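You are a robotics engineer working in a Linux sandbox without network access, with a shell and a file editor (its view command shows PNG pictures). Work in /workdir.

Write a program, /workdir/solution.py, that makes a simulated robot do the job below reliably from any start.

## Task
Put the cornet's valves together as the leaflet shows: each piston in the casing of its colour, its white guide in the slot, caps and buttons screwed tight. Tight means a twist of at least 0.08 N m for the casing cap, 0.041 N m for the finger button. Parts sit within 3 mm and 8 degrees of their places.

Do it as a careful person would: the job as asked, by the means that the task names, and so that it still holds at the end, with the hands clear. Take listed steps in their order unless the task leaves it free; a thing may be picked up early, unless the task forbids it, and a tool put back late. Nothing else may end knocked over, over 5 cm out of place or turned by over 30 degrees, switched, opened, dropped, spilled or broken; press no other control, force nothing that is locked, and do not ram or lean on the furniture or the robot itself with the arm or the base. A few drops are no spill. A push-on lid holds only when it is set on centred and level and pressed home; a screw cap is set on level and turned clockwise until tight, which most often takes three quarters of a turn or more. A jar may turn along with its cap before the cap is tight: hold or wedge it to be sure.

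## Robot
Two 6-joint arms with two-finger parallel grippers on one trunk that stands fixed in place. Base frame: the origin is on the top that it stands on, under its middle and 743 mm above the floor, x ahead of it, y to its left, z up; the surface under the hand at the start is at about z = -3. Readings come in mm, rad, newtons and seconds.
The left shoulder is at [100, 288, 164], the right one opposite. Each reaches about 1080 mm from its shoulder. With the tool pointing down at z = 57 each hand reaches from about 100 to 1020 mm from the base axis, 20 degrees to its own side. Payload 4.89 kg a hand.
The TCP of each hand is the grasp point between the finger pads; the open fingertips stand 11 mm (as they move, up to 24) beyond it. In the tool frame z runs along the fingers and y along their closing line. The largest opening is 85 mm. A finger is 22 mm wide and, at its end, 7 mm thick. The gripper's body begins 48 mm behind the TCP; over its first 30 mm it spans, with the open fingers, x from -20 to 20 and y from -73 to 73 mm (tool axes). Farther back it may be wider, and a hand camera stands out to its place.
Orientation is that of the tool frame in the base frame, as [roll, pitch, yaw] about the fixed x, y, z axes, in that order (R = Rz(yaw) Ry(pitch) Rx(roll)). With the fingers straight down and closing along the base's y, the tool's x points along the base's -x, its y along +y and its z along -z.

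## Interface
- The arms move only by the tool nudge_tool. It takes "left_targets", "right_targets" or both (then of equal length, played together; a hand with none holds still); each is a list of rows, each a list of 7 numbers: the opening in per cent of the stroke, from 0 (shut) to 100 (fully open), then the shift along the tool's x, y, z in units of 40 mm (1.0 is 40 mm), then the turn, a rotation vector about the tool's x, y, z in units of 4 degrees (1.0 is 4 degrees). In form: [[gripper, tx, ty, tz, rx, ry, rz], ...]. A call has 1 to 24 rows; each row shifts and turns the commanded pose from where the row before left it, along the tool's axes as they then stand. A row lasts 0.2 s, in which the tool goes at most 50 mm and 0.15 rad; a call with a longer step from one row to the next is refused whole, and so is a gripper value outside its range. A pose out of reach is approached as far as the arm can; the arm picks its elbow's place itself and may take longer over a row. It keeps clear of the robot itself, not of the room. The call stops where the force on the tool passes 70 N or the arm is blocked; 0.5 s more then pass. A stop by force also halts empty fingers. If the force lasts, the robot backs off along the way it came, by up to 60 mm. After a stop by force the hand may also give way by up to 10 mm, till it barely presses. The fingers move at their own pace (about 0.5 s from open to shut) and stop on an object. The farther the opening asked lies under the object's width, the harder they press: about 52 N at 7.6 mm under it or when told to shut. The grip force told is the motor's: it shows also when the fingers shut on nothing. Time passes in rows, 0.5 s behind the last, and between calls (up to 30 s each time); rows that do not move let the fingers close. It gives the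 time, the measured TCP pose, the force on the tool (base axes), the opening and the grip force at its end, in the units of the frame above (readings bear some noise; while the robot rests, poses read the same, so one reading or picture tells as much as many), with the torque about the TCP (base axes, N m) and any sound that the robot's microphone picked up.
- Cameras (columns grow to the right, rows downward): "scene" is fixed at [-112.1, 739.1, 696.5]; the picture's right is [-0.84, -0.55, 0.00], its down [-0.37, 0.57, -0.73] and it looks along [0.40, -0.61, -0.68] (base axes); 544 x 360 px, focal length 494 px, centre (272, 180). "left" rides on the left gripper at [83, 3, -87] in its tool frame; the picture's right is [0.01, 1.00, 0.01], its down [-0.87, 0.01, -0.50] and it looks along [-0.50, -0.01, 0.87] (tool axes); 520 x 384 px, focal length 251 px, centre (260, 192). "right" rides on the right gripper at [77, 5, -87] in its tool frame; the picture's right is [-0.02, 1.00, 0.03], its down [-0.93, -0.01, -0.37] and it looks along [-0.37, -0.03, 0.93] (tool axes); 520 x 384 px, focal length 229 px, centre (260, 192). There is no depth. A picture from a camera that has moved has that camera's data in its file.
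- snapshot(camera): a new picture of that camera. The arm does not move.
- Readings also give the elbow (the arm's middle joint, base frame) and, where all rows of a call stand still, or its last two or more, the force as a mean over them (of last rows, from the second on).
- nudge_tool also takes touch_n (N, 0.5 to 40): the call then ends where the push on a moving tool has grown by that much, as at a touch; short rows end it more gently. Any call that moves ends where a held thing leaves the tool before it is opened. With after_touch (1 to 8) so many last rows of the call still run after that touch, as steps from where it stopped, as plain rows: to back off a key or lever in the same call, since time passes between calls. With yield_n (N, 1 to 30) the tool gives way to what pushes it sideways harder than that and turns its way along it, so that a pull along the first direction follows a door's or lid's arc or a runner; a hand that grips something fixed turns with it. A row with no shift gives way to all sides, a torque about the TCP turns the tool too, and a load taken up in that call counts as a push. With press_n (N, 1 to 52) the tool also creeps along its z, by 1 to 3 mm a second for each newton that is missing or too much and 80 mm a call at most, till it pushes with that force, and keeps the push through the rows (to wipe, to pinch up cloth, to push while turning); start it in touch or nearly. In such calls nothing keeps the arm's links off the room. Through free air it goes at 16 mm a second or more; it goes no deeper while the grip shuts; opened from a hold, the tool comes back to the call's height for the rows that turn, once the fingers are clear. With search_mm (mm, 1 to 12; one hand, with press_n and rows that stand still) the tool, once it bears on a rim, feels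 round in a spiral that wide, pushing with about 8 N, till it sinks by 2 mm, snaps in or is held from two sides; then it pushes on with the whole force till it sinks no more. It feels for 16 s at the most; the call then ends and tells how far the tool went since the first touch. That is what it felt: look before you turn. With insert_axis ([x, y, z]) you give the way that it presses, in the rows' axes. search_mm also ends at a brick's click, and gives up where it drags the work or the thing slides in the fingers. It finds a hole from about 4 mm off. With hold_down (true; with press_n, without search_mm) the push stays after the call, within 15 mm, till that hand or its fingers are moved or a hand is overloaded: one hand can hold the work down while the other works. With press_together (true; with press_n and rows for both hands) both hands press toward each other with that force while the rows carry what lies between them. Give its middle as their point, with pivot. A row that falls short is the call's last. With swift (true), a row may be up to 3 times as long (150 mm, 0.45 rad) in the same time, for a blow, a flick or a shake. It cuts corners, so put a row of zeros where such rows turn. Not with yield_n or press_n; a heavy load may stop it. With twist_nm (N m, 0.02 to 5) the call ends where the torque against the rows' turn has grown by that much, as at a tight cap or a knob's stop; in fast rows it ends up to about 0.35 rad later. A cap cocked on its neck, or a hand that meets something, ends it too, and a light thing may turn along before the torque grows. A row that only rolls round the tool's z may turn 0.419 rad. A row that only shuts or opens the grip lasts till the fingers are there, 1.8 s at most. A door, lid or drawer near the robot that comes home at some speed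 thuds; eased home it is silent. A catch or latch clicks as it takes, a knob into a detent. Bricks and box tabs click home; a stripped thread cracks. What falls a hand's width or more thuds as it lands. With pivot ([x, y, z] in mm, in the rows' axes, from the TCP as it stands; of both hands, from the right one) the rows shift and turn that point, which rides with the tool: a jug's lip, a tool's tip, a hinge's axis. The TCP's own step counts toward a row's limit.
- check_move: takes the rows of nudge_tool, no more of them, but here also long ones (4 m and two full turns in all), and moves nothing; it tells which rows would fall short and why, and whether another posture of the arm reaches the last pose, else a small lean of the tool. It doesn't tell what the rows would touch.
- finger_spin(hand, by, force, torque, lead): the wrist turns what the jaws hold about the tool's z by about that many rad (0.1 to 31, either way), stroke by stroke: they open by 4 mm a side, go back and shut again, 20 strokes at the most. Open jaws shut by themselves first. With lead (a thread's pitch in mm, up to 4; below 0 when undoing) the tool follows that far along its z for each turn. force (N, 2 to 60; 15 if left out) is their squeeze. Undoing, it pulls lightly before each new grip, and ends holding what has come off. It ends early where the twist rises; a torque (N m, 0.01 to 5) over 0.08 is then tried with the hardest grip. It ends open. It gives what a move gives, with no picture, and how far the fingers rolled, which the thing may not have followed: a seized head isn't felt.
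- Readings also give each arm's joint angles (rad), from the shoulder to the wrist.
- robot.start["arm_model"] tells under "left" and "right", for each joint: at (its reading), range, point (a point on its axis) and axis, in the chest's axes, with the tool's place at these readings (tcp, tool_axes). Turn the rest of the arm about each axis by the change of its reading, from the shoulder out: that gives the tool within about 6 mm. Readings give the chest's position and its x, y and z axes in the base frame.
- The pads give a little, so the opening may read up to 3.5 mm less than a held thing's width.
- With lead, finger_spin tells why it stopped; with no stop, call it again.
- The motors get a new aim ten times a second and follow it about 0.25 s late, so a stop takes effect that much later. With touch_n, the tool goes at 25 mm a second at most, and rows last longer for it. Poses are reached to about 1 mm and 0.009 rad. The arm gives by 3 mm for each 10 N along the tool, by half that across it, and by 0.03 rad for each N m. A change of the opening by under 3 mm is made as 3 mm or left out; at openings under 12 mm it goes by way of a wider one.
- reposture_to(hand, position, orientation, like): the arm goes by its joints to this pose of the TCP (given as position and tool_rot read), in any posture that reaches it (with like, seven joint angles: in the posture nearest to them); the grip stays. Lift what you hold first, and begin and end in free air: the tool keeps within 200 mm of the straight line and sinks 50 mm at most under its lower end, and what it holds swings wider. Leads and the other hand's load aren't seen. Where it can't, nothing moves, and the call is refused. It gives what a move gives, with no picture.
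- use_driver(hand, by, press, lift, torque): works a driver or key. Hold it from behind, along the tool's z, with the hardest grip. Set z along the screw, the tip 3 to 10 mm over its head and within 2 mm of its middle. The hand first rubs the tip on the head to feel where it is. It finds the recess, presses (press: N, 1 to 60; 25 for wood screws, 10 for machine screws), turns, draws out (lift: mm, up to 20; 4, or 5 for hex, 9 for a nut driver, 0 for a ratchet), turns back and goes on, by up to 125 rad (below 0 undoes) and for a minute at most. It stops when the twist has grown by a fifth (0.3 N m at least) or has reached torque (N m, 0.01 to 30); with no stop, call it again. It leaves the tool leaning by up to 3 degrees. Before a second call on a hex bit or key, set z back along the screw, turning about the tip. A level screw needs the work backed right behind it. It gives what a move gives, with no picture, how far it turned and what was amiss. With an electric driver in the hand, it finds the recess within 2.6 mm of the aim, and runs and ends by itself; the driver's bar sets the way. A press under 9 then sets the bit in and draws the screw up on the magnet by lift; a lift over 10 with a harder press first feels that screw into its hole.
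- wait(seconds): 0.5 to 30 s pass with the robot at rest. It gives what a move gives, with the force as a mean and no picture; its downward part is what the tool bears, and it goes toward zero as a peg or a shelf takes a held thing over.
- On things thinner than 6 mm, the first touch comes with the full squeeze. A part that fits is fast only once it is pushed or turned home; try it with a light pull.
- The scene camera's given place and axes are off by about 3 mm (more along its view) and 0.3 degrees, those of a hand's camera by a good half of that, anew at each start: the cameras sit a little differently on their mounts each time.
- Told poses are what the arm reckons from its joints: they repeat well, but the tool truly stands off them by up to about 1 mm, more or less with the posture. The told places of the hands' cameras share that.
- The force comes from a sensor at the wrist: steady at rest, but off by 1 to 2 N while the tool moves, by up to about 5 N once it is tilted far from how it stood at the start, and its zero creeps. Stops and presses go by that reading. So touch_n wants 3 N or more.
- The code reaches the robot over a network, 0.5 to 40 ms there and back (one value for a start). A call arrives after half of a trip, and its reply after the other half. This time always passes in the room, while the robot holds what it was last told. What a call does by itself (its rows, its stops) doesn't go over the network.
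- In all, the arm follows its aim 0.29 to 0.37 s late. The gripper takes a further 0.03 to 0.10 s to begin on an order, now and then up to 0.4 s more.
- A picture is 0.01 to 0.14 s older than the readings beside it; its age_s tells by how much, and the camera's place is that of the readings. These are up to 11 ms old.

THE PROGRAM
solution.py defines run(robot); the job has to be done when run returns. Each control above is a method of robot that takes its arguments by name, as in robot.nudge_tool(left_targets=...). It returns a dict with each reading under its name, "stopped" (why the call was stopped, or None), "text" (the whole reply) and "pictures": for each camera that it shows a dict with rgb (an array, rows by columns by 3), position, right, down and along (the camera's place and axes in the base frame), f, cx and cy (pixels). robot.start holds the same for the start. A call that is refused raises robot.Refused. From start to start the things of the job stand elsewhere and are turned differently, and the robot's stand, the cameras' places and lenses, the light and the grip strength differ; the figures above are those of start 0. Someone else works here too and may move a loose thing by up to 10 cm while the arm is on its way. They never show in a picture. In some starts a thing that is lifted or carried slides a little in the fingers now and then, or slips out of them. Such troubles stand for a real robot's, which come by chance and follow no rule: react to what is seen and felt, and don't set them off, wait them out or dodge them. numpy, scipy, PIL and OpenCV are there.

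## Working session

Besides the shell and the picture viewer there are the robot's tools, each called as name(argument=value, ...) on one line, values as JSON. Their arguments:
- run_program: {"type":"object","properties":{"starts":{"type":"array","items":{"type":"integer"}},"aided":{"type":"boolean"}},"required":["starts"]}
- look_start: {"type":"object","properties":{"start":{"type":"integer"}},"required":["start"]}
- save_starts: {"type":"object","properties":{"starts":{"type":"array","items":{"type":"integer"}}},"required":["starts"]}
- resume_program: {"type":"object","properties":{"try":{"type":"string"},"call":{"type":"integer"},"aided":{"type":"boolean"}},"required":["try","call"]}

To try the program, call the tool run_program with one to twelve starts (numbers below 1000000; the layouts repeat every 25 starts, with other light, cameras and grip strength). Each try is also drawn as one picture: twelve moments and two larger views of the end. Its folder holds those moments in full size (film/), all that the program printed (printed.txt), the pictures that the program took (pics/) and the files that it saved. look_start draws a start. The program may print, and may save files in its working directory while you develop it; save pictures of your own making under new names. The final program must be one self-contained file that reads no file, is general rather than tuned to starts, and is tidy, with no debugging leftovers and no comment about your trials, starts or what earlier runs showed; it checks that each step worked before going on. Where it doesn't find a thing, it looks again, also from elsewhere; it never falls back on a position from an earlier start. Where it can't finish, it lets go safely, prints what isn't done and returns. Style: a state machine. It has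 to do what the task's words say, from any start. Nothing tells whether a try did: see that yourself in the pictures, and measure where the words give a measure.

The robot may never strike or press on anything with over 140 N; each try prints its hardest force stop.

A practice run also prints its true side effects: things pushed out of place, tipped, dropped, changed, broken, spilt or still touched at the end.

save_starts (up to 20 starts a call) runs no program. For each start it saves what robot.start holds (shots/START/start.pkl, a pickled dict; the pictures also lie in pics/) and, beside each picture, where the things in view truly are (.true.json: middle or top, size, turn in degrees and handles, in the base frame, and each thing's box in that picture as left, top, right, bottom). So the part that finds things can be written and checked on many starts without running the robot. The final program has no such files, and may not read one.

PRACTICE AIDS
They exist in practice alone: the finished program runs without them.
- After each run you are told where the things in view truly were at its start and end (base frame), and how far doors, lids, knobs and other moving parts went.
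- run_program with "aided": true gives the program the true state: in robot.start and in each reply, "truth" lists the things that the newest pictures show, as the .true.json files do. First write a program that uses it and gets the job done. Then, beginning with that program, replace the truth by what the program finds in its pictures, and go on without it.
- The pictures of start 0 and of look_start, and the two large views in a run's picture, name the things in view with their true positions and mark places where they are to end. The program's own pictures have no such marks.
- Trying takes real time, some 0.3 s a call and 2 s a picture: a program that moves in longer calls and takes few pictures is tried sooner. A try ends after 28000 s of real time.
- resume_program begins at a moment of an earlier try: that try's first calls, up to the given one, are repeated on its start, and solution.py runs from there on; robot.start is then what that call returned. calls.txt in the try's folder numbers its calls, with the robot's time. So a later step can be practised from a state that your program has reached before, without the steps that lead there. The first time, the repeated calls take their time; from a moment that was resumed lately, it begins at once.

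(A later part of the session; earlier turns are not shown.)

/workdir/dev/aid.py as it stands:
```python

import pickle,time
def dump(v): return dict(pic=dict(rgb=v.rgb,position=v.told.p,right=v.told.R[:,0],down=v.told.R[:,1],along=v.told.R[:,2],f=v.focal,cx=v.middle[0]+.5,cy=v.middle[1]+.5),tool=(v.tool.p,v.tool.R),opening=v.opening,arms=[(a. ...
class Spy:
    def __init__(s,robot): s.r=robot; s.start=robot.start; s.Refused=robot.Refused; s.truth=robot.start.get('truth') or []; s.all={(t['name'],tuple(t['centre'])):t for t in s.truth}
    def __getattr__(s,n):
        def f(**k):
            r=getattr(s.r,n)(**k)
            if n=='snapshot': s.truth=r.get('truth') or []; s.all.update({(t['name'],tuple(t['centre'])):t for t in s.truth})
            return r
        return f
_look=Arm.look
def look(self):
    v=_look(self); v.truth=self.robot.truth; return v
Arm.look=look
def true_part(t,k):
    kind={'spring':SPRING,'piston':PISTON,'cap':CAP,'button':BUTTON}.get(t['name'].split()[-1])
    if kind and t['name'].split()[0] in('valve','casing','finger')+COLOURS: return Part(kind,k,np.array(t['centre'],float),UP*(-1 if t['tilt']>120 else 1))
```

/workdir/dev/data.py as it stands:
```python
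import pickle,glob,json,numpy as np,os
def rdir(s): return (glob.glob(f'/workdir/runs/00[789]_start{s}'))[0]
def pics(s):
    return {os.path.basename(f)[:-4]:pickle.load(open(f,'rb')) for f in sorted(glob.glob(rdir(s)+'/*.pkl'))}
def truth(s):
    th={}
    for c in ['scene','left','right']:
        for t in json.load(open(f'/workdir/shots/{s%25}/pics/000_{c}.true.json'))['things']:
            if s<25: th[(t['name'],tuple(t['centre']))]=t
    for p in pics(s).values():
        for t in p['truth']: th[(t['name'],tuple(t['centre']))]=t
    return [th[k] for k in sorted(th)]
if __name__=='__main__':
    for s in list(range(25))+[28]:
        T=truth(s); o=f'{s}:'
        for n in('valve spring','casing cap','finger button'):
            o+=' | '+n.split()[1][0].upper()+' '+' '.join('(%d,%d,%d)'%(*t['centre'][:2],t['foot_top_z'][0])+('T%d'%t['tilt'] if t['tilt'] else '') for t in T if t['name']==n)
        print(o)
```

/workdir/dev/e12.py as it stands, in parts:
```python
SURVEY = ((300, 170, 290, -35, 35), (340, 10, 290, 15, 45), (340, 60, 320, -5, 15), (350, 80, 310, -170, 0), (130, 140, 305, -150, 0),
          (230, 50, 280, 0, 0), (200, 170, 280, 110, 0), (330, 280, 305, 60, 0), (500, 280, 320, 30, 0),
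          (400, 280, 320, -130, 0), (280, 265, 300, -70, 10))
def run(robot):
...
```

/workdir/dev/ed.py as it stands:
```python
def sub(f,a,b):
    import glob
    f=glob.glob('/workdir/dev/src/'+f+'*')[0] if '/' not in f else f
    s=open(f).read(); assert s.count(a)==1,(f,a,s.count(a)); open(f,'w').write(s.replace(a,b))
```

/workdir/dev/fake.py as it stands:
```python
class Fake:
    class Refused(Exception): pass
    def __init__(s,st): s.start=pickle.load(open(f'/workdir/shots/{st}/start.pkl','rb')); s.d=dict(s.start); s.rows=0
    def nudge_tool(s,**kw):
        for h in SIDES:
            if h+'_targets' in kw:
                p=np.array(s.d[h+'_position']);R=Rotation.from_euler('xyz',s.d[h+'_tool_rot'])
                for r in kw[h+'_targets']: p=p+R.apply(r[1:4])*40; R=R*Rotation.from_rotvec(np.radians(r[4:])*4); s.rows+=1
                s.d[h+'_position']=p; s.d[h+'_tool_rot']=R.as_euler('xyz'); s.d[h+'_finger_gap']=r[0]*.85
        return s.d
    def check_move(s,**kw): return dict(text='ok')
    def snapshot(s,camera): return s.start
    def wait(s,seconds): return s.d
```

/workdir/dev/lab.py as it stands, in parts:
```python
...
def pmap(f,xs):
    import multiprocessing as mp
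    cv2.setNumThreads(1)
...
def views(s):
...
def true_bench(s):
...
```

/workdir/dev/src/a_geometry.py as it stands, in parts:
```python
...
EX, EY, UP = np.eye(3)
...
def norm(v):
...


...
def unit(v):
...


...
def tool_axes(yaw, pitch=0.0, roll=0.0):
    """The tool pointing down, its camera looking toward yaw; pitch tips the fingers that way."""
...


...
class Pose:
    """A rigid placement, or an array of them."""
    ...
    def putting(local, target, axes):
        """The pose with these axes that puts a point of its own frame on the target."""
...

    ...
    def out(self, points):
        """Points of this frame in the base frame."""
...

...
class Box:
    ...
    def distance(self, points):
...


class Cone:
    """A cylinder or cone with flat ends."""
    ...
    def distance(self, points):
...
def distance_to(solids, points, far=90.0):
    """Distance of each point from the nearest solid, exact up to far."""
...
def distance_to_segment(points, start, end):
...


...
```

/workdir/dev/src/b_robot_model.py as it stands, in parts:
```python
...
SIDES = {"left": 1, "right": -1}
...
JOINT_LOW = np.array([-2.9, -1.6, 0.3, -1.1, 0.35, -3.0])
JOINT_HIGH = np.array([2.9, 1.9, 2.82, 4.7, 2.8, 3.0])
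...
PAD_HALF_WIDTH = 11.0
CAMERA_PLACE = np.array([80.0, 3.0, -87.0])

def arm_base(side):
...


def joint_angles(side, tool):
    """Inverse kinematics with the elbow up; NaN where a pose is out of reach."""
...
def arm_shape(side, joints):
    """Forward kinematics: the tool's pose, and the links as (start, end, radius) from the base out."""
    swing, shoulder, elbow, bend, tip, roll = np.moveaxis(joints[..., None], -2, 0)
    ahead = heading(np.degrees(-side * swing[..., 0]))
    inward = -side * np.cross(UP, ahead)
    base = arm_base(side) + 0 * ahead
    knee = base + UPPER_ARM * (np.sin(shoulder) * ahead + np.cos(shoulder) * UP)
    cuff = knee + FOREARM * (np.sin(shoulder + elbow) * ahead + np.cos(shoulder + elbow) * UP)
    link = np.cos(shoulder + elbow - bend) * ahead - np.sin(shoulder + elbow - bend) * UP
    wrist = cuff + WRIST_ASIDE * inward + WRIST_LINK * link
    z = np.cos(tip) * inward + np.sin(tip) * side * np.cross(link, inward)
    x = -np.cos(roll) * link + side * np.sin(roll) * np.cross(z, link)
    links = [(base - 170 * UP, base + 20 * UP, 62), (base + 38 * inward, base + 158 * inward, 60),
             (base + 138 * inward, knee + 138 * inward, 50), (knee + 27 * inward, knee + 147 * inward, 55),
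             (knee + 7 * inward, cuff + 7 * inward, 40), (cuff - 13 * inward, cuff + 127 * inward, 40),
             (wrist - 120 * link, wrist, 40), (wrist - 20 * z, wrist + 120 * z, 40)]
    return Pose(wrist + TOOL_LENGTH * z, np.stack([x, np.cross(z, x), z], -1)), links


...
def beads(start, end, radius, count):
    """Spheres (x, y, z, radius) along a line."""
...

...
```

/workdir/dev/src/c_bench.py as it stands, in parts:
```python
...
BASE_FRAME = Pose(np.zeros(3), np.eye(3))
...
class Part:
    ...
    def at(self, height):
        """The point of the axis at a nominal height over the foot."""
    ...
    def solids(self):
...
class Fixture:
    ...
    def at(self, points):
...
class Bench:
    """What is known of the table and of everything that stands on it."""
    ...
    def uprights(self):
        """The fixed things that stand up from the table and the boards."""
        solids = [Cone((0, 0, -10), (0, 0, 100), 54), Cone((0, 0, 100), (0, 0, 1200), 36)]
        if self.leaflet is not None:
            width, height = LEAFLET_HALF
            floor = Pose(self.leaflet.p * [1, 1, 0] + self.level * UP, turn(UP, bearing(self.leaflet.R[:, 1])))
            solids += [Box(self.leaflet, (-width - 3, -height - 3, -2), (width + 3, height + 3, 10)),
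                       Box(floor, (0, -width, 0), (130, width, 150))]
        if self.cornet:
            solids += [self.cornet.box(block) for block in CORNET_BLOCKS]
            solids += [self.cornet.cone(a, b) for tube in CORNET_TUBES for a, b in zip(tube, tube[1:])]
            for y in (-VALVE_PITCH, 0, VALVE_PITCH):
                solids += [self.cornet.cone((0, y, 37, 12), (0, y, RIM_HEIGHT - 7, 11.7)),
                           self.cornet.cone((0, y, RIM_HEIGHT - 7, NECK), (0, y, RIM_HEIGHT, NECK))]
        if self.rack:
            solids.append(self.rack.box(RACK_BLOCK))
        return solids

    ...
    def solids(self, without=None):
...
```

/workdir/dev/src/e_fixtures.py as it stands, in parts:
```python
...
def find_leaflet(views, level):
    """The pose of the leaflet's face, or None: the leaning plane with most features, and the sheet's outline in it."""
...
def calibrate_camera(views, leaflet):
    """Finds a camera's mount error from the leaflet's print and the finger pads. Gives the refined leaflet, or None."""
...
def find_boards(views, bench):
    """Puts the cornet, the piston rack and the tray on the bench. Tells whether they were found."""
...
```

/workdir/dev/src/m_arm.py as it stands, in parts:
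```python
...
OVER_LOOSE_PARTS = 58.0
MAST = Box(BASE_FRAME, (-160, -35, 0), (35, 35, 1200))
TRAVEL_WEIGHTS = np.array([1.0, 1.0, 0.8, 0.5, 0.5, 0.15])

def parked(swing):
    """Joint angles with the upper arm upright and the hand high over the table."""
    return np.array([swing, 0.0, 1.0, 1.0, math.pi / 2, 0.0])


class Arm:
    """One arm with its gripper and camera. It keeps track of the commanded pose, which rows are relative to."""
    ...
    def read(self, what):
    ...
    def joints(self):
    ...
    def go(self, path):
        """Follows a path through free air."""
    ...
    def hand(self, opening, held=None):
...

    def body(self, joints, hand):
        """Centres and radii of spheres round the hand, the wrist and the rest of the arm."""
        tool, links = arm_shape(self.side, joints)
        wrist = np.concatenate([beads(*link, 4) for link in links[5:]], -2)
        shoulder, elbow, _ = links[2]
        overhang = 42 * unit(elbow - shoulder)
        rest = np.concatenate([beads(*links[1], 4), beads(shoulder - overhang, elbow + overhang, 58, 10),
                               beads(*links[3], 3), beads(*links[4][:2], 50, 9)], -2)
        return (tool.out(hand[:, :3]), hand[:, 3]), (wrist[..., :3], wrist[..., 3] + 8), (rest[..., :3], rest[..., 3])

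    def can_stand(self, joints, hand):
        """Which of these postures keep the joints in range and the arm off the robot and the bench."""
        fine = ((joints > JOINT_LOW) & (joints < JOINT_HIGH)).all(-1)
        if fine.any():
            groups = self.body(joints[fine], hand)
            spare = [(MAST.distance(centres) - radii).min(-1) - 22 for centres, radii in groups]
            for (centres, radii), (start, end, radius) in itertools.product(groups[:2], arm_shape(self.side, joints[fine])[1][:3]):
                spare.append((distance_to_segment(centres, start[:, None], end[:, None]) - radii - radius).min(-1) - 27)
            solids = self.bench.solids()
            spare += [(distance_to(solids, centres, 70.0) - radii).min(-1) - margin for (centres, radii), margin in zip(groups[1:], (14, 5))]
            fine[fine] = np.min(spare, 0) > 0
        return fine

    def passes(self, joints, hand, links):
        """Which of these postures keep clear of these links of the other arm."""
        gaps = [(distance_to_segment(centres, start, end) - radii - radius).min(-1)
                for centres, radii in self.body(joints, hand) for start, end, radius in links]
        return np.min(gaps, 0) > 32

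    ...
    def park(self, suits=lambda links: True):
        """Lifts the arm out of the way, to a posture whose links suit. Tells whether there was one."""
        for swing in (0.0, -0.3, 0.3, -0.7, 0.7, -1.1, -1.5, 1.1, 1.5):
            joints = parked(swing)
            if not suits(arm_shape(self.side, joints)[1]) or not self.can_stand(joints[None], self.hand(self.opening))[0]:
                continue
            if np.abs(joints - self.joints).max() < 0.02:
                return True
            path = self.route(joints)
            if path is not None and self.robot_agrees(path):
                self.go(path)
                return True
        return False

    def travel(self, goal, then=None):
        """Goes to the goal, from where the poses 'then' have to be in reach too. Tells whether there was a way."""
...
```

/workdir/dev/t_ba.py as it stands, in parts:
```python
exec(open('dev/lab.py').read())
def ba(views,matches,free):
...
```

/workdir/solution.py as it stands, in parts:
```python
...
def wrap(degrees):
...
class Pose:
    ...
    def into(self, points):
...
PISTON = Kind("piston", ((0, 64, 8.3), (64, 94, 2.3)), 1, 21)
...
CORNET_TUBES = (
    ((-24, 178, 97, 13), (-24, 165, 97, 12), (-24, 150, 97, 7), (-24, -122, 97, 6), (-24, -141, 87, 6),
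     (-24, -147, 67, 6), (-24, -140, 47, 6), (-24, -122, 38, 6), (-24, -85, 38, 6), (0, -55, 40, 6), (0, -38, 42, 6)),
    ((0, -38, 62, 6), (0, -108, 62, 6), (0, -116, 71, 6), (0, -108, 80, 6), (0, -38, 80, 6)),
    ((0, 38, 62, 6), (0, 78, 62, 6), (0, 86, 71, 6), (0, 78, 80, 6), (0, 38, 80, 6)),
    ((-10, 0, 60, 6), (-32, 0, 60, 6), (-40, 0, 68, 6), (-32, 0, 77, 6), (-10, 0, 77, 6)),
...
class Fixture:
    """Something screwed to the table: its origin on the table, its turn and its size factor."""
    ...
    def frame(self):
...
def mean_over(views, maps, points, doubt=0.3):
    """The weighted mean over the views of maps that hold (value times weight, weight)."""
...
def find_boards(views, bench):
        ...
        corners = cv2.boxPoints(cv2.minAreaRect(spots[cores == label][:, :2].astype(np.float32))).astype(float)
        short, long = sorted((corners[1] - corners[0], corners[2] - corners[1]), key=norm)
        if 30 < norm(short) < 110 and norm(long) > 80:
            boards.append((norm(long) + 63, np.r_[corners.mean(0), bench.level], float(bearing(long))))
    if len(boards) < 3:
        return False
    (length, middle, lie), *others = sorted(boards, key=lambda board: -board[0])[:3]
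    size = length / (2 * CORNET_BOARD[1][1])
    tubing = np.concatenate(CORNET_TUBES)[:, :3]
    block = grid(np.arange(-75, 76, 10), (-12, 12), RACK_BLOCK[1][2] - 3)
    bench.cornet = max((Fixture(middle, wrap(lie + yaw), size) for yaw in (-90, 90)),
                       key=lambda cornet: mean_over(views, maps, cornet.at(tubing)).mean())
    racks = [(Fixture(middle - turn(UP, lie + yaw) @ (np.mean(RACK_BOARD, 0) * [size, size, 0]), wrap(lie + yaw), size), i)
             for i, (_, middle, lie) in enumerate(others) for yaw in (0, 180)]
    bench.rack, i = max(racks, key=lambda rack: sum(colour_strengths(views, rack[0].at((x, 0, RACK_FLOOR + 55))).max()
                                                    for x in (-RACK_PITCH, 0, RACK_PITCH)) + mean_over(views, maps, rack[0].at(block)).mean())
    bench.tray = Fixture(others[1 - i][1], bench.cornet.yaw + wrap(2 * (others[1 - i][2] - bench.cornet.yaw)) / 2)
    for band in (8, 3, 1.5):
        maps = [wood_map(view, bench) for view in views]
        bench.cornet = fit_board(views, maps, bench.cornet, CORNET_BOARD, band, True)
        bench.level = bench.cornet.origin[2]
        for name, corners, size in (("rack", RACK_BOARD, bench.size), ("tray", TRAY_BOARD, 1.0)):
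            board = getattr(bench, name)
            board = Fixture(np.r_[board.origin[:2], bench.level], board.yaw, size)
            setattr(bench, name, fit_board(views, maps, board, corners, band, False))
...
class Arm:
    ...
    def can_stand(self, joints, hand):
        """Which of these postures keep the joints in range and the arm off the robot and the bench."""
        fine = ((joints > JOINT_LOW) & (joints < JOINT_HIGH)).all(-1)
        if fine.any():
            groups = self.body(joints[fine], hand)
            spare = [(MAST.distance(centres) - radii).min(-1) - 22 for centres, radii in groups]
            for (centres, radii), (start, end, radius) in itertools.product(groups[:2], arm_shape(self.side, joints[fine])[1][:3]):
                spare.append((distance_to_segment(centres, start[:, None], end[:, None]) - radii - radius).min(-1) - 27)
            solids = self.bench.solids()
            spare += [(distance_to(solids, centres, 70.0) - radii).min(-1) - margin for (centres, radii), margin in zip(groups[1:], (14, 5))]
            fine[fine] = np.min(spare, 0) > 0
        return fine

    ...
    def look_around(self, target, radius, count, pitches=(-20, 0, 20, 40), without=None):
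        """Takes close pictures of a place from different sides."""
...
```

resume_program(try="024_start3", call=148)

```text
start 3: the program ran to its end; ended at 252 s after 43 calls; force stops 0; side effects: pressed on cornet with the arm or base; picture: runs/027_start3/film.png
truly, at the start (base frame, mm): valve spring middle [69.0, 182.0, 15.0], turned -41.0 degrees; red piston middle [259.0, 393.0, 59.0], turned -60.0 degrees; green piston middle [200.0, 399.0, 59.0], turned -145.0 degrees; blue piston middle [318.0, 389.0, 59.0], turned -75.0 degrees; casing cap middle [164.0, -335.0, 2.0], turned -86.0 degrees; finger button middle [69.0, -146.0, 4.0], turned -90.0 degrees; casing cap middle [196.0, -193.0, 10.0], turned -98.0 degrees; finger button middle [317.0, -257.0, 5.0], turned 91.0 degrees; casing cap middle [60.0, -246.0, 2.0], turned 66.0 degrees; leaflet middle [437.0, -8.0, 129.0], turned -91.0 degrees
truly, at the end (base frame, mm): valve spring middle [69.0, 182.0, 15.0], turned -41.0 degrees; red piston middle [259.0, 393.0, 59.0], turned -60.0 degrees; valve spring middle [295.0, 99.0, 15.0], turned 136.0 degrees; green piston middle [200.0, 399.0, 59.0], turned -145.0 degrees; valve spring middle [167.0, 496.0, 15.0], turned 20.0 degrees; blue piston middle [318.0, 389.0, 59.0], turned -75.0 degrees; finger button middle [69.0, -146.0, 4.0], turned -90.0 degrees; casing cap middle [196.0, -193.0, 10.0], turned -98.0 degrees; finger button middle [317.0, -257.0, 5.0], turned 91.0 degrees; casing cap middle [60.0, -246.0, 2.0], turned 66.0 degrees; finger button middle [263.0, 24.0, 5.0], turned -83.0 degrees
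-0.6 -0.384 -0.377 ['the left upper arm leant on something, up to 34 N'] None
-1.0 -0.392 -0.393 ['the left upper arm leant on something, up to 129 N'] stopped in row 1 (left hand): the arm was blocked (upper arm on something outside); the commanded pose is now the measured one
-0.2 -0.288 -0.393 ['the left upper arm leant on something, up to 130 N'] stopped in row 1 (left hand): the arm was blocked (upper arm on something outside); the commanded pose is now the measured one
0.3 -0.288 -0.393 ['the left upper arm leant on something, up to 121 N'] stopped in row 1 (left hand): the arm was blocked (upper arm on something outside); the commanded pose is now the measured one
```

```bash
cd /workdir && python - <<'E'
exec(open('dev/ed.py').read())
s=open('dev/src/m_arm.py').read()
a=s.index("    def body(self"); b=s.index("    def passes(self")
s=s[:a]+'''    def body(self, joints, hand):
        """Centres and radii of spheres round the hand, the wrist and the long links."""
        tool, links = arm_shape(self.side, joints)
        wrist = np.concatenate([beads(*link, 4) for link in links[5:]], -2)
        rest = np.concatenate([beads(*link, count) for link, count in zip(links[2:5], (9, 3, 9))], -2)
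        return (tool.out(hand[:, :3]), hand[:, 3]), (wrist[..., :3], wrist[..., 3]), (rest[..., :3], rest[..., 3])

    def can_stand(self, joints, hand):
        """Which of these postures keep the joints in range and the arm off the robot and the bench."""
        fine = ((joints > JOINT_LOW) & (joints < JOINT_HIGH)).all(-1)
        if fine.any():
            groups, links = self.body(joints[fine], hand), arm_shape(self.side, joints[fine])[1]
            pairs = [(group, MAST) for group in groups] + list(itertools.product(groups[:2], links[:3]))
            spare = [(distance_to_segment(centres, start[..., None, :], end[..., None, :]) - radii - radius).min(-1) - SELF_MARGIN
                     for (centres, radii), (start, end, radius) in pairs]
            start, end, _ = links[1]
            shoulder = beads(start, end + 17 * unit(end - start), 0, 4)[..., :3], SHOULDER_RADIUS
            spare += [(distance_to(self.bench.solids(), centres, 95.0) - radii).min(-1) - 15 for centres, radii in (shoulder, *groups[1:])]
            fine[fine] = np.min(spare, 0) > 0
        return fine

'''+s[b:]
s=s.replace("MAST = Box(BASE_FRAME, (-160, -35, 0), (35, 35, 1200))\n","SELF_MARGIN = 28.0\n")
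open('dev/src/m_arm.py','w').write(s)
sub('b_',"""    links = [(base - 170 * UP, base + 20 * UP, 62), (base + 38 * inward, base + 158 * inward, 60),
             (base + 138 * inward, knee + 138 * inward, 50), (knee + 27 * inward, knee + 147 * inward, 55),
             (knee + 7 * inward, cuff + 7 * inward, 40), (cuff - 13 * inward, cuff + 127 * inward, 40),
             (wrist - 120 * link, wrist, 40), (wrist - 20 * z, wrist + 120 * z, 40)]""","""    links = [(base - 170 * UP, base + 20 * UP, 62), (base + 38 * inward, base + 158 * inward, 52),
             (base + 138 * inward, knee + 138 * inward, 55), (knee + 27 * inward, knee + 150 * inward, 58),
             (knee + 7 * inward, cuff + 7 * inward, 45), (cuff - 13 * inward, cuff + 127 * inward, 50),
             (wrist - 120 * link, wrist, 42), (wrist - 20 * z, wrist + 70 * z, 42)]""")
sub('b_',"CAMERA_PLACE =","SHOULDER_RADIUS = 76.0\nMAST = (np.array([0.0, 0.0, 70.0]), np.array([-175.0, 0.0, 860.0]), 22)\nCAMERA_PLACE =")
sub('c_',"[Cone((0, 0, -10), (0, 0, 100), 54), Cone((0, 0, 100), (0, 0, 1200), 36)]","[Cone((0, 0, -10), (0, 0, 30), 54), Cone((0, 0, 30), (0, 0, 95), 28), Cone(*MAST)]")
E
cat > dev/t.py <<'E'
exec(open('dev/lab.py').read()); exec(open('dev/fake.py').read()); exec(open('dev/e12.py').read())
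def one(s):
    t=true_bench(s); b=Bench(); robot=Fake(s); rd=dict(robot.start); L,R=[Arm(robot,rd,b,n) for n in SIDES]; L.other,R.other=R,L; o=[]
    def cl(a,q):
        x,y,_=arm_shape(a.side,q)[1][1]
        return [(distance_to(t.solids(),c,200.)-r).min() for c,r in a.body(q,a.hand(85))+((beads(x,y+17*unit(y-x),0,4)[...,:3],76),)]
    c0=cl(L,L.joints[None])[3]
    for a in(L,R):
        def g(path,a=a,go=a.go): o.append(cl(a,joint_angles(a.side,path))); go(path)
        a.go=g
    n=0
    for a in (R,L):
        for x,y,z,yaw,pitch in SURVEY: n+=a.travel(Pose(np.array([x,y*a.side,z],float),tool_axes(yaw*a.side,pitch)))
    L.bench=R.bench=t; r=''
    for p in t.parts:
        for pitch in range(0,70,10):
            P=Pose.putting([0,0,24.5-p.kind.bite],p.top,tool_axes(np.arange(0,720,15.),np.repeat([pitch,-pitch],24)))
            ok=[(a.can_stand(joint_angles(a.side,P),a.hand(40))&a.passes(joint_angles(a.side,P),a.hand(40),arm_shape(-a.side,parked(1.1))[1][:2])).sum() for a in(L,R)]
            if max(ok)>1: break
        if pitch: r+=' '+p.kind.name[0]+('L' if ok[0]>1 else '')+('R' if ok[1]>1 else '')+'%d(%d,%d)'%(pitch,*p.centre[:2])
    return '%d %d %.0f %s%s'%(s,n,c0,np.min(o,0).round(),r)
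print('\n'.join(pmap(one,range(25))))
E
OMP_NUM_THREADS=1 python dev/t.py
```

```text
0 22 12 [ 55. 137.  41.  15.] bLR10(90,-99)
1 22 94 [ 61. 137.  57.   7.] bLR10(255,-251)
2 22 70 [ 62. 137.  26.   4.]
3 22 51 [ 56. 137.  56.  35.] cL10(164,-335) sR40(167,496)
4 22 88 [ 63. 137.  96.  47.] cLR10(164,-157) cLR10(385,-146) bLR10(338,-115)
5 22 66 [ 62. 137.  63.  20.] cLR10(348,-218) bLR10(432,-207)
6 22 80 [ 55. 137. 104.  67.] bL10(165,-139)
7 22 61 [ 68. 137.  90.  54.] cLR10(391,-123)
8 22 98 [ 56. 137.  42.   1.] bLR10(400,-435)
9 22 75 [ 53. 137.  87.  50.] cL20(146,-338) sLR10(370,443)
10 22 66 [ 65. 137.  39.  -3.] bLR10(349,-248) sLR20(51,283)
11 22 52 [ 57. 137.  74.  39.] bL20(63,-291) bLR10(263,-199) sR10(25,257)
12 22 80 [ 64. 137.  48.   5.] cLR10(379,-194) bL10(155,-236)
13 22 90 [ 66. 137. 112.  59.] sR20(157,345) sLR10(258,474)
14 22 52 [ 68. 137.  52.  10.] cLR10(313,-237)
15 22 98 [ 75. 137.  54.  16.]
16 22 62 [ 63. 137.  24. -12.] bLR10(146,-231) bLR20(280,-275) sR10(83,284)
17 22 15 [ 59. 137.  48.  15.]
18 22 78 [ 65. 137.  62.  16.] cLR10(368,-450) sR10(115,294)
19 22 96 [ 52. 137.  19. -13.] cL10(364,-469)
20 22 41 [ 72. 137.  84.  42.] bLR10(137,-146)
21 22 95 [ 64. 137.  56.  12.] bLR20(256,-210)
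22 22 90 [ 62. 137.  34. -14.] cL20(189,-490)
23 22 90 [ 69. 137. 116.  83.]
24 22 84 [ 65. 137.  89.  42.] cLR10(188,-184)
```

```bash
cd /workdir && cat > dev/t2.py <<'E'
exec(open('dev/lab.py').read()); exec(open('dev/e12.py').read())
print([round(float(joint_angles(1,Pose(np.array([x,y,z],float),tool_axes(yaw,pitch)))[0]),2) for x,y,z,yaw,pitch in SURVEY])
o=[]
for s in range(25):
    t=true_bench(s); r=[]
    for side in(1,-1):
        q=np.array([parked(w) for w in np.arange(.5,-1.5,-.02)]); x,y,_=arm_shape(side,q)[1][1]; c=distance_to(t.solids(),beads(x,y+17*unit(y-x),0,4)[...,:3],200.).min(-1)-76
        r.append(q[c<15,0][[0,-1]].round(2).tolist() if (c<15).any() else None)
    st=pickle.load(open(f'shots/{s}/start.pkl','rb'))
    o.append('%d %s %s q0 %.2f %.2f'%(s,t.cornet.at((-24,178,97))[:2].round(),r,st['left_joint angles'][0],st['right_joint angles'][0]))
print('\n'.join(o))
E
python dev/t2.py
```

```text
[0.25, 1.03, 0.69, 0.56, 0.84, 0.8, 0.57, 0.02, 0.01, 0.02, -0.09]
0 [192. 295.] [[-0.28, -1.48], None] q0 -0.29 0.59
1 [245. 187.] [[-0.82, -1.26], [-0.1, -0.7]] q0 0.36 -0.28
2 [177. 118.] [[-0.26, -0.94], [0.02, -1.04]] q0 0.12 0.16
3 [185. 279.] [[-0.26, -1.48], None] q0 0.04 0.15
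4 [201. 211.] [[-0.68, -1.48], None] q0 0.12 -0.04
5 [219. 182.] [[-0.6, -1.3], [-0.18, -0.66]] q0 -0.23 0.39
6 [213. 221.] [[-0.92, -1.48], None] q0 -0.00 0.37
7 [200. 230.] [[-0.48, -1.48], None] q0 -0.03 -0.07
8 [189. 118.] [[-0.44, -0.9], [-0.02, -0.84]] q0 0.40 -0.26
9 [195. 228.] [[-0.44, -1.48], None] q0 0.08 0.27
10 [191. 167.] [[-0.4, -1.18], [0.04, -0.86]] q0 0.47 -0.24
11 [201. 235.] [[-0.36, -1.48], None] q0 0.34 -0.10
12 [183. 159.] [[-0.38, -1.2], [0.04, -0.76]] q0 0.17 0.20
13 [236. 215.] [[-0.9, -1.48], None] q0 0.07 0.43
14 [196. 147.] [[-0.46, -1.08], [-0.04, -0.76]] q0 -0.17 0.26
15 [204. 118.] [[-0.56, -0.9], [-0.12, -0.76]] q0 0.14 0.16
16 [230. 125.] [None, [0.2, -1.1]] q0 0.29 -0.16
17 [203. 155.] [[-0.36, -1.18], [-0.1, -0.88]] q0 -0.35 0.37
18 [240. 156.] [None, [-0.12, -0.7]] q0 0.19 0.17
19 [188. 135.] [[-0.38, -1.0], [0.24, -1.08]] q0 0.40 -0.04
20 [218. 201.] [[-0.92, -1.4], None] q0 -0.59 0.60
21 [204. 162.] [[-0.52, -1.18], [-0.06, -0.7]] q0 0.15 0.10
22 [178. 151.] [[-0.38, -1.12], [0.26, -0.86]] q0 0.34 -0.03
23 [245. 232.] [[-1.06, -1.48], None] q0 -0.10 0.40
24 [189. 212.] [[-0.62, -1.48], None] q0 0.23 -0.00
```

```bash
cd /workdir && cat > dev/t2.py <<'E'
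exec(open('dev/lab.py').read())
for s in (1,2,8,10,12,16,19,22):
    t=true_bench(s); st=pickle.load(open(f'shots/{s}/start.pkl','rb')); o=''
    for w in(st['right_joint angles'][0],0,.3):
        x,y,_=arm_shape(-1,parked(w))[1][1]; inw=unit(y-x); S=t.solids(); c=beads(x,y,0,8)[:,:3]; i=np.argmin([a.distance(c).min() for a in S])
        h=S[i].hull; p=h[distance_to_segment(h,x,y).argmin()]; d=p-arm_base(-1); o+=' | q %.2f solid %d %s along %d radial %d capsule %d'%(w,i,p.round(),d@inw,norm(d-(d@inw)*inw),S[i].distance(c).min())
    print(s,o)
E
python dev/t2.py
```

```text
1  | q -0.28 solid 46 [ 223. -205.  128.] along 251 radial 103 capsule 93 | q 0.00 solid 46 [ 214. -204.  105.] along 215 radial 164 capsule 106 | q 0.30 solid 46 [ 214. -204.  105.] along 160 radial 219 capsule 130
2  | q 0.16 solid 46 [ 209. -243.  109.] along 150 radial 183 capsule 93 | q 0.00 solid 46 [ 209. -243.  109.] along 176 radial 158 capsule 81 | q 0.30 solid 46 [ 209. -243.  109.] along 124 radial 202 capsule 104
8  | q -0.26 solid 46 [ 222. -217.   93.] along 238 radial 126 capsule 82 | q 0.00 solid 46 [ 222. -217.   93.] along 203 radial 177 capsule 96 | q 0.30 solid 46 [ 222. -217.   93.] along 146 radial 226 capsule 118
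10  | q -0.24 solid 46 [ 215. -218.  108.] along 233 radial 116 capsule 79 | q 0.00 solid 46 [ 215. -218.  108.] along 202 radial 165 capsule 91 | q 0.30 solid 46 [ 215. -218.  108.] along 147 radial 215 capsule 114
12  | q 0.20 solid 46 [ 211. -207.  104.] along 179 radial 198 capsule 108 | q 0.00 solid 46 [ 211. -207.  104.] along 213 radial 162 capsule 95 | q 0.30 solid 46 [ 211. -207.  104.] along 159 radial 215 capsule 117
16  | q -0.16 solid 46 [ 199. -248.  127.] along 192 radial 115 capsule 65 | q 0.00 solid 46 [ 199. -248.  127.] along 171 radial 143 capsule 76 | q 0.30 solid 46 [ 191. -247.  105.] along 126 radial 186 capsule 101
19  | q -0.04 solid 46 [ 186. -247.  104.] along 177 radial 132 capsule 68 | q 0.00 solid 46 [ 186. -247.  104.] along 172 radial 139 capsule 71 | q 0.30 solid 46 [ 186. -247.  104.] along 127 radial 181 capsule 95
22  | q -0.03 solid 46 [ 170. -214.  125.] along 209 radial 111 capsule 76 | q 0.00 solid 46 [ 170. -214.  125.] along 205 radial 117 capsule 78 | q 0.30 solid 46 [ 162. -214.  103.] along 166 radial 169 capsule 101
```

```bash
cd /workdir && python - <<'E'
exec(open('dev/ed.py').read())
sub('m_',"""            start, end, _ = links[1]
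            shoulder = beads(start, end + 17 * unit(end - start), 0, 4)[..., :3], SHOULDER_RADIUS
""","""            shoulder = beads(*links[1], 4)[..., :3], SHOULDER_RADIUS
""")
sub('m_',"""        fine = ((joints > JOINT_LOW) & (joints < JOINT_HIGH)).all(-1)
""","""        fine = ((joints > JOINT_LOW) & (joints < JOINT_HIGH)).all(-1)
        if not self.bench.cornet:
            fine &= joints[:, 0] > min(SHOULDER_TUCKED_IN, self.joints[0]) - 0.01
""")
sub('m_',"SELF_MARGIN = 28.0\n","SELF_MARGIN = 28.0\nSHOULDER_TUCKED_IN = 0.25   # from this swing on, the shoulder is turned away from the work\n")
sub('m_',"""    \"\"\"Joint angles with the upper arm upright and the hand high over the table.\"\"\"
    return np.array([swing, 0.0, 1.0, 1.0, math.pi / 2, 0.0])""","""    \"\"\"Joint angles with the arm drawn back and the hand high over the table.\"\"\"
    return np.array([swing, -0.3, 1.15, 0.85, math.pi / 2, 0.0])""")
sub('m_',"(0.0, -0.3, 0.3, -0.7, 0.7, -1.1, -1.5, 1.1, 1.5)","(0.3, 0.1, -0.1, -0.3, 0.7, -0.7, 1.1, 1.5, 2.0, 2.6)")
E
cat > dev/t.py <<'E'
exec(open('dev/lab.py').read())
def one(s):
    V=views(s); t=true_bench(s); V={n:v for n,v in V.items() if int(n[1:])<7}; b=Bench(); vs=list(V.values())
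    b.leaflet=find_leaflet(vs,b.level)
    if b.leaflet is None: return f'{s} no leaflet'
    for h in 'lr': b.leaflet=calibrate_camera([v for n,v in V.items() if n[0]==h],b.leaflet)
    if not find_boards(vs,b): return f'{s} none'
    return f'{s} {(b.leaflet.p-t.leaflet.p).round()} '+' '.join(str(np.r_[(x.origin-y.origin)[:2],x.yaw-y.yaw].round(1)) for x,y in((b.cornet,t.cornet),(b.rack,t.rack),(b.tray,t.tray)))+' %.1f %.3f'%(b.level-t.level,b.size-t.size)+str(V['r0'].mount_error[:3].round(1))
print('\n'.join(pmap(one,range(12))))
E
OMP_NUM_THREADS=1 python dev/t.py
```

```text
0 none
1 [-0.  0.  0.] [ -0.1   0.1 180. ] [0.  2.1 0.3] [  1.1  -0.  180.5] -2.1 -0.003[ 2.   2.4 -0.3]
2 [0. 2. 1.] [-0.1 -0.2  0. ] [-0.2 -0.   0.3] [ 0.3 -0.6  0.2] -0.4 0.002[ 0.6 -0.3 -0.8]
3 [-0.  0.  0.] [0.2 0.3 0.1] [ 0.3  0.2 -0. ] [ 0.1 -0.1  0.1] 0.3 -0.002[1.8 0.2 0.9]
4 [0. 1. 0.] [ 0.1  0.  -0.2] [0.9 1.4 0. ] [-0.5  0.1 -0.6] -0.6 -0.000[ 1.3 -2.1  2.2]
5 [-0. -2.  1.] [ 0.  -0.1  0. ] [-0.8  0.9  0.3] [0.6 0.7 0.3] 0.0 0.002[-0.3 -0.8  6.3]
6 [-0.  1.  0.] [-0.2  0.2 -0.1] [-0.7  1.5  0.3] [-0.2 -0.5 -0.1] -0.7 0.002[ 1.8 -0.2  0.1]
7 [-0.  0. -1.] [ 0.  -0.3  0.1] [-1.1  1.1  0.3] [0.4 0.3 0. ] -0.0 0.001[ 2.2 -0.3 -2. ]
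8 [ 0.  1. -0.] [-0. -0. -0.] [-0.7  0.4  0.8] [-0.1  0.   0.1] -0.2 0.003[ 1.6  0.3 -0.4]
9 [0. 4. 0.] [-0.4  2.5 -0. ] [0.  0.9 0.5] [ 0.1 -1.2 -0.1] -0.6 -0.007[ 2.5 -1.2 -2.5]
10 [-0. -1.  0.] [-0.  -0.  -0.1] [-0.4  0.6  0.3] [ 0.  -0.9  0.1] -0.9 0.003[ 5.7  0.6 -4. ]
11 [-0. -0. -0.] [-0.2  0.1  0. ] [ 0.5  0.9 -0.1] [-0.7 -1.1 -0.2] -1.8 0.004[ 1.3 -1.  -0.6]
```

```bash
cd /workdir && python - <<'E'
exec(open('dev/ed.py').read())
sub('e_',"""    tubing = np.concatenate(CORNET_TUBES)[:, :3]
""","")
sub('e_',"""    bench.cornet = max((Fixture(middle, wrap(lie + yaw), size) for yaw in (-90, 90)),
                       key=lambda cornet: mean_over(views, maps, cornet.at(tubing)).mean())
""","")
sub('e_',"""    bench.tray = Fixture(others""","""    bench.cornet = max((Fixture(middle, wrap(lie + yaw), size) for yaw in (-90, 90)),
                       key=lambda cornet: cornet.frame.into(bench.rack.origin)[1])     # the rack is at the mouthpiece's end
    bench.tray = Fixture(others""")
sub('dev/e12.py',"""(330, 280, 305, 60, 0), (500, 280, 320, 30, 0),
          (400, 280, 320, -130, 0), (280, 265, 300, -70, 10))""","""(230, 270, 280, 60, 20), (330, 290, 305, 90, 20), (480, 235, 320, 110, 20))""")
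E
cat > dev/t.py <<'E'
exec(open('dev/lab.py').read()); exec(open('dev/fake.py').read()); exec(open('dev/e12.py').read())
def one(s):
    t=true_bench(s); b=Bench(); robot=Fake(s); rd=dict(robot.start); L,R=[Arm(robot,rd,b,n) for n in SIDES]; L.other,R.other=R,L; o=[]
    def cl(a,q): return [(distance_to(t.solids(),c,200.)-r).min() for c,r in a.body(q,a.hand(85))+((beads(*arm_shape(a.side,q)[1][1],4)[...,:3],76),)]
    c0=min(cl(a,a.joints[None])[3] for a in(L,R))
    for a in(L,R):
        def g(path,a=a,go=a.go): o.append(cl(a,joint_angles(a.side,path))); go(path)
        a.go=g
    n=''
    for a in (R,L):
        for x,y,z,yaw,pitch in SURVEY: n+='x.'[a.travel(Pose(np.array([x,y*a.side,z],float),tool_axes(yaw*a.side,pitch)))]
    m=np.min(o,0).round(); L.bench=R.bench=t; r=''; t0=time.time()
    for p in sorted(t.parts,key=lambda p:-p.centre[1]):
        a=L if p.centre[1]>0 else R; k=len(a.look_around(p.at(62) if p.kind is PISTON else p.centre,10,4,without=p))
        if k<4: r+=' %s(%d,%d)%d+%d'%(p.kind.name[0],*p.centre[:2],k,len(a.other.look_around(p.centre,10,4-k,without=p)))
    return '%d %s %.0f %s%s %ds'%(s,n*('x' in n),c0,m,r,time.time()-t0)
print('\n'.join(pmap(one,range(25))))
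E
OMP_NUM_THREADS=1 python dev/t.py; cat dev/src/*.py dev/aid.py dev/e12.py > solution.py
```

```text
0  15 [ 55. 137.  45.  22.] 11s
1  18 [ 56. 137.  57.  19.] 12s
2  17 [ 58. 137.  42.  18.] 54s
3  53 [ 58. 137.  75.  56.] 10s
4  63 [ 63. 137. 101.  63.] 13s
5  66 [ 61. 137.  91.  71.] 12s
6  84 [ 55. 137. 116.  88.] 11s
7  65 [ 68. 137.  91.  63.] 10s
8  7 [ 54. 137.  42.   8.] 38s
9  78 [ 50. 137. 108.  81.] 15s
10  3 [ 58. 137.  39.   5.] 61s
11  52 [ 57. 137.  74.  51.] 12s
12  33 [ 61. 137.  63.  33.] b(319,-420)2+2 76s
13  89 [ 66. 137. 116.  90.] 17s
14  43 [ 65. 137.  70.  42.] 11s
15  39 [ 71. 137.  68.  40.] 15s
16  -11 [ 59. 137.  24.  -7.] 12s
17  17 [ 57. 137.  49.  23.] 24s
18  44 [ 63. 137.  77.  45.] 9s
19  -7 [ 51. 137.  24.  -4.] c(364,-469)3+1 56s
20  53 [ 72. 137.  85.  55.] 11s
21  33 [ 62. 137.  66.  35.] b(347,-389)2+2 99s
22  1 [ 59. 137.  38.   2.] c(189,-490)3+1 71s
23  94 [ 69. 137. 117.  96.] 18s
24  59 [ 65. 137.  98.  60.] 11s
```

```bash
cd /workdir && python - <<'E'
exec(open('dev/ed.py').read())
sub('m_',"""        if not self.bench.cornet:
            fine &= joints[:, 0] > min(SHOULDER_TUCKED_IN, self.joints[0]) - 0.01
""","""        solids = self.bench.solids()
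        fine &= joints[:, 0] > min(self.least_swing(solids), self.joints[0] - 0.002)
""")
sub('m_',"""            shoulder = beads(*links[1], 4)[..., :3], SHOULDER_RADIUS
            spare += [(distance_to(self.bench.solids(), centres, 95.0) - radii).min(-1) - 15 for centres, radii in (shoulder, *groups[1:])]
""","""            spare += [(distance_to(solids, centres, 80.0) - radii).min(-1) - 18 for centres, radii in groups[1:]]
""")
sub('m_',"""    def can_stand(""","""    def least_swing(self, solids):
        \"\"\"How far outward the arm may swing before its shoulder, which then comes forward, gets near something.\"\"\"
        swings = np.arange(SHOULDER_TUCKED_IN, -2.0, -0.02)
        shoulder = beads(*arm_shape(self.side, np.outer(swings, np.eye(6)[0]))[1][1], 4)[..., :3]
        free = (distance_to(solids, shoulder, SHOULDER_ROOM).min(-1) >= SHOULDER_ROOM) & bool(self.bench.cornet)
        return swings[max(np.cumprod(free).sum() - 1, 0)]

    def can_stand(""")
sub('b_',"SHOULDER_RADIUS = 76.0\n","")
sub('m_',"SELF_MARGIN = 28.0\n","SELF_MARGIN = 28.0\nSHOULDER_ROOM = 90.0\n")
E
sed -i 's/range(25)/[2,8,10,12,16,19,21,22]/' dev/t.py; OMP_NUM_THREADS=1 python dev/t.py; cat dev/src/*.py dev/aid.py dev/e12.py > solution.py
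```

```text
2 ..........x......... 17 [ 58. 137.  42.  18.] 10s
8 ..........x......... 7 [ 54. 137.  42.   8.] 7s
10 ..........x......... 3 [ 58. 137.  39.   5.] 8s
12 ..........x......... 33 [ 61. 137.  63.  33.] 7s
16 ..........x......... -11 [ 59. 137.  24.  -7.] 8s
19 ..........x......... -7 [ 51. 137.  24.  -4.] 7s
21 ..........x......... 33 [ 62. 137.  66.  35.] 7s
22 ..........x......... 1 [ 59. 137.  38.   2.] c(189,-490)3+1 8s
```

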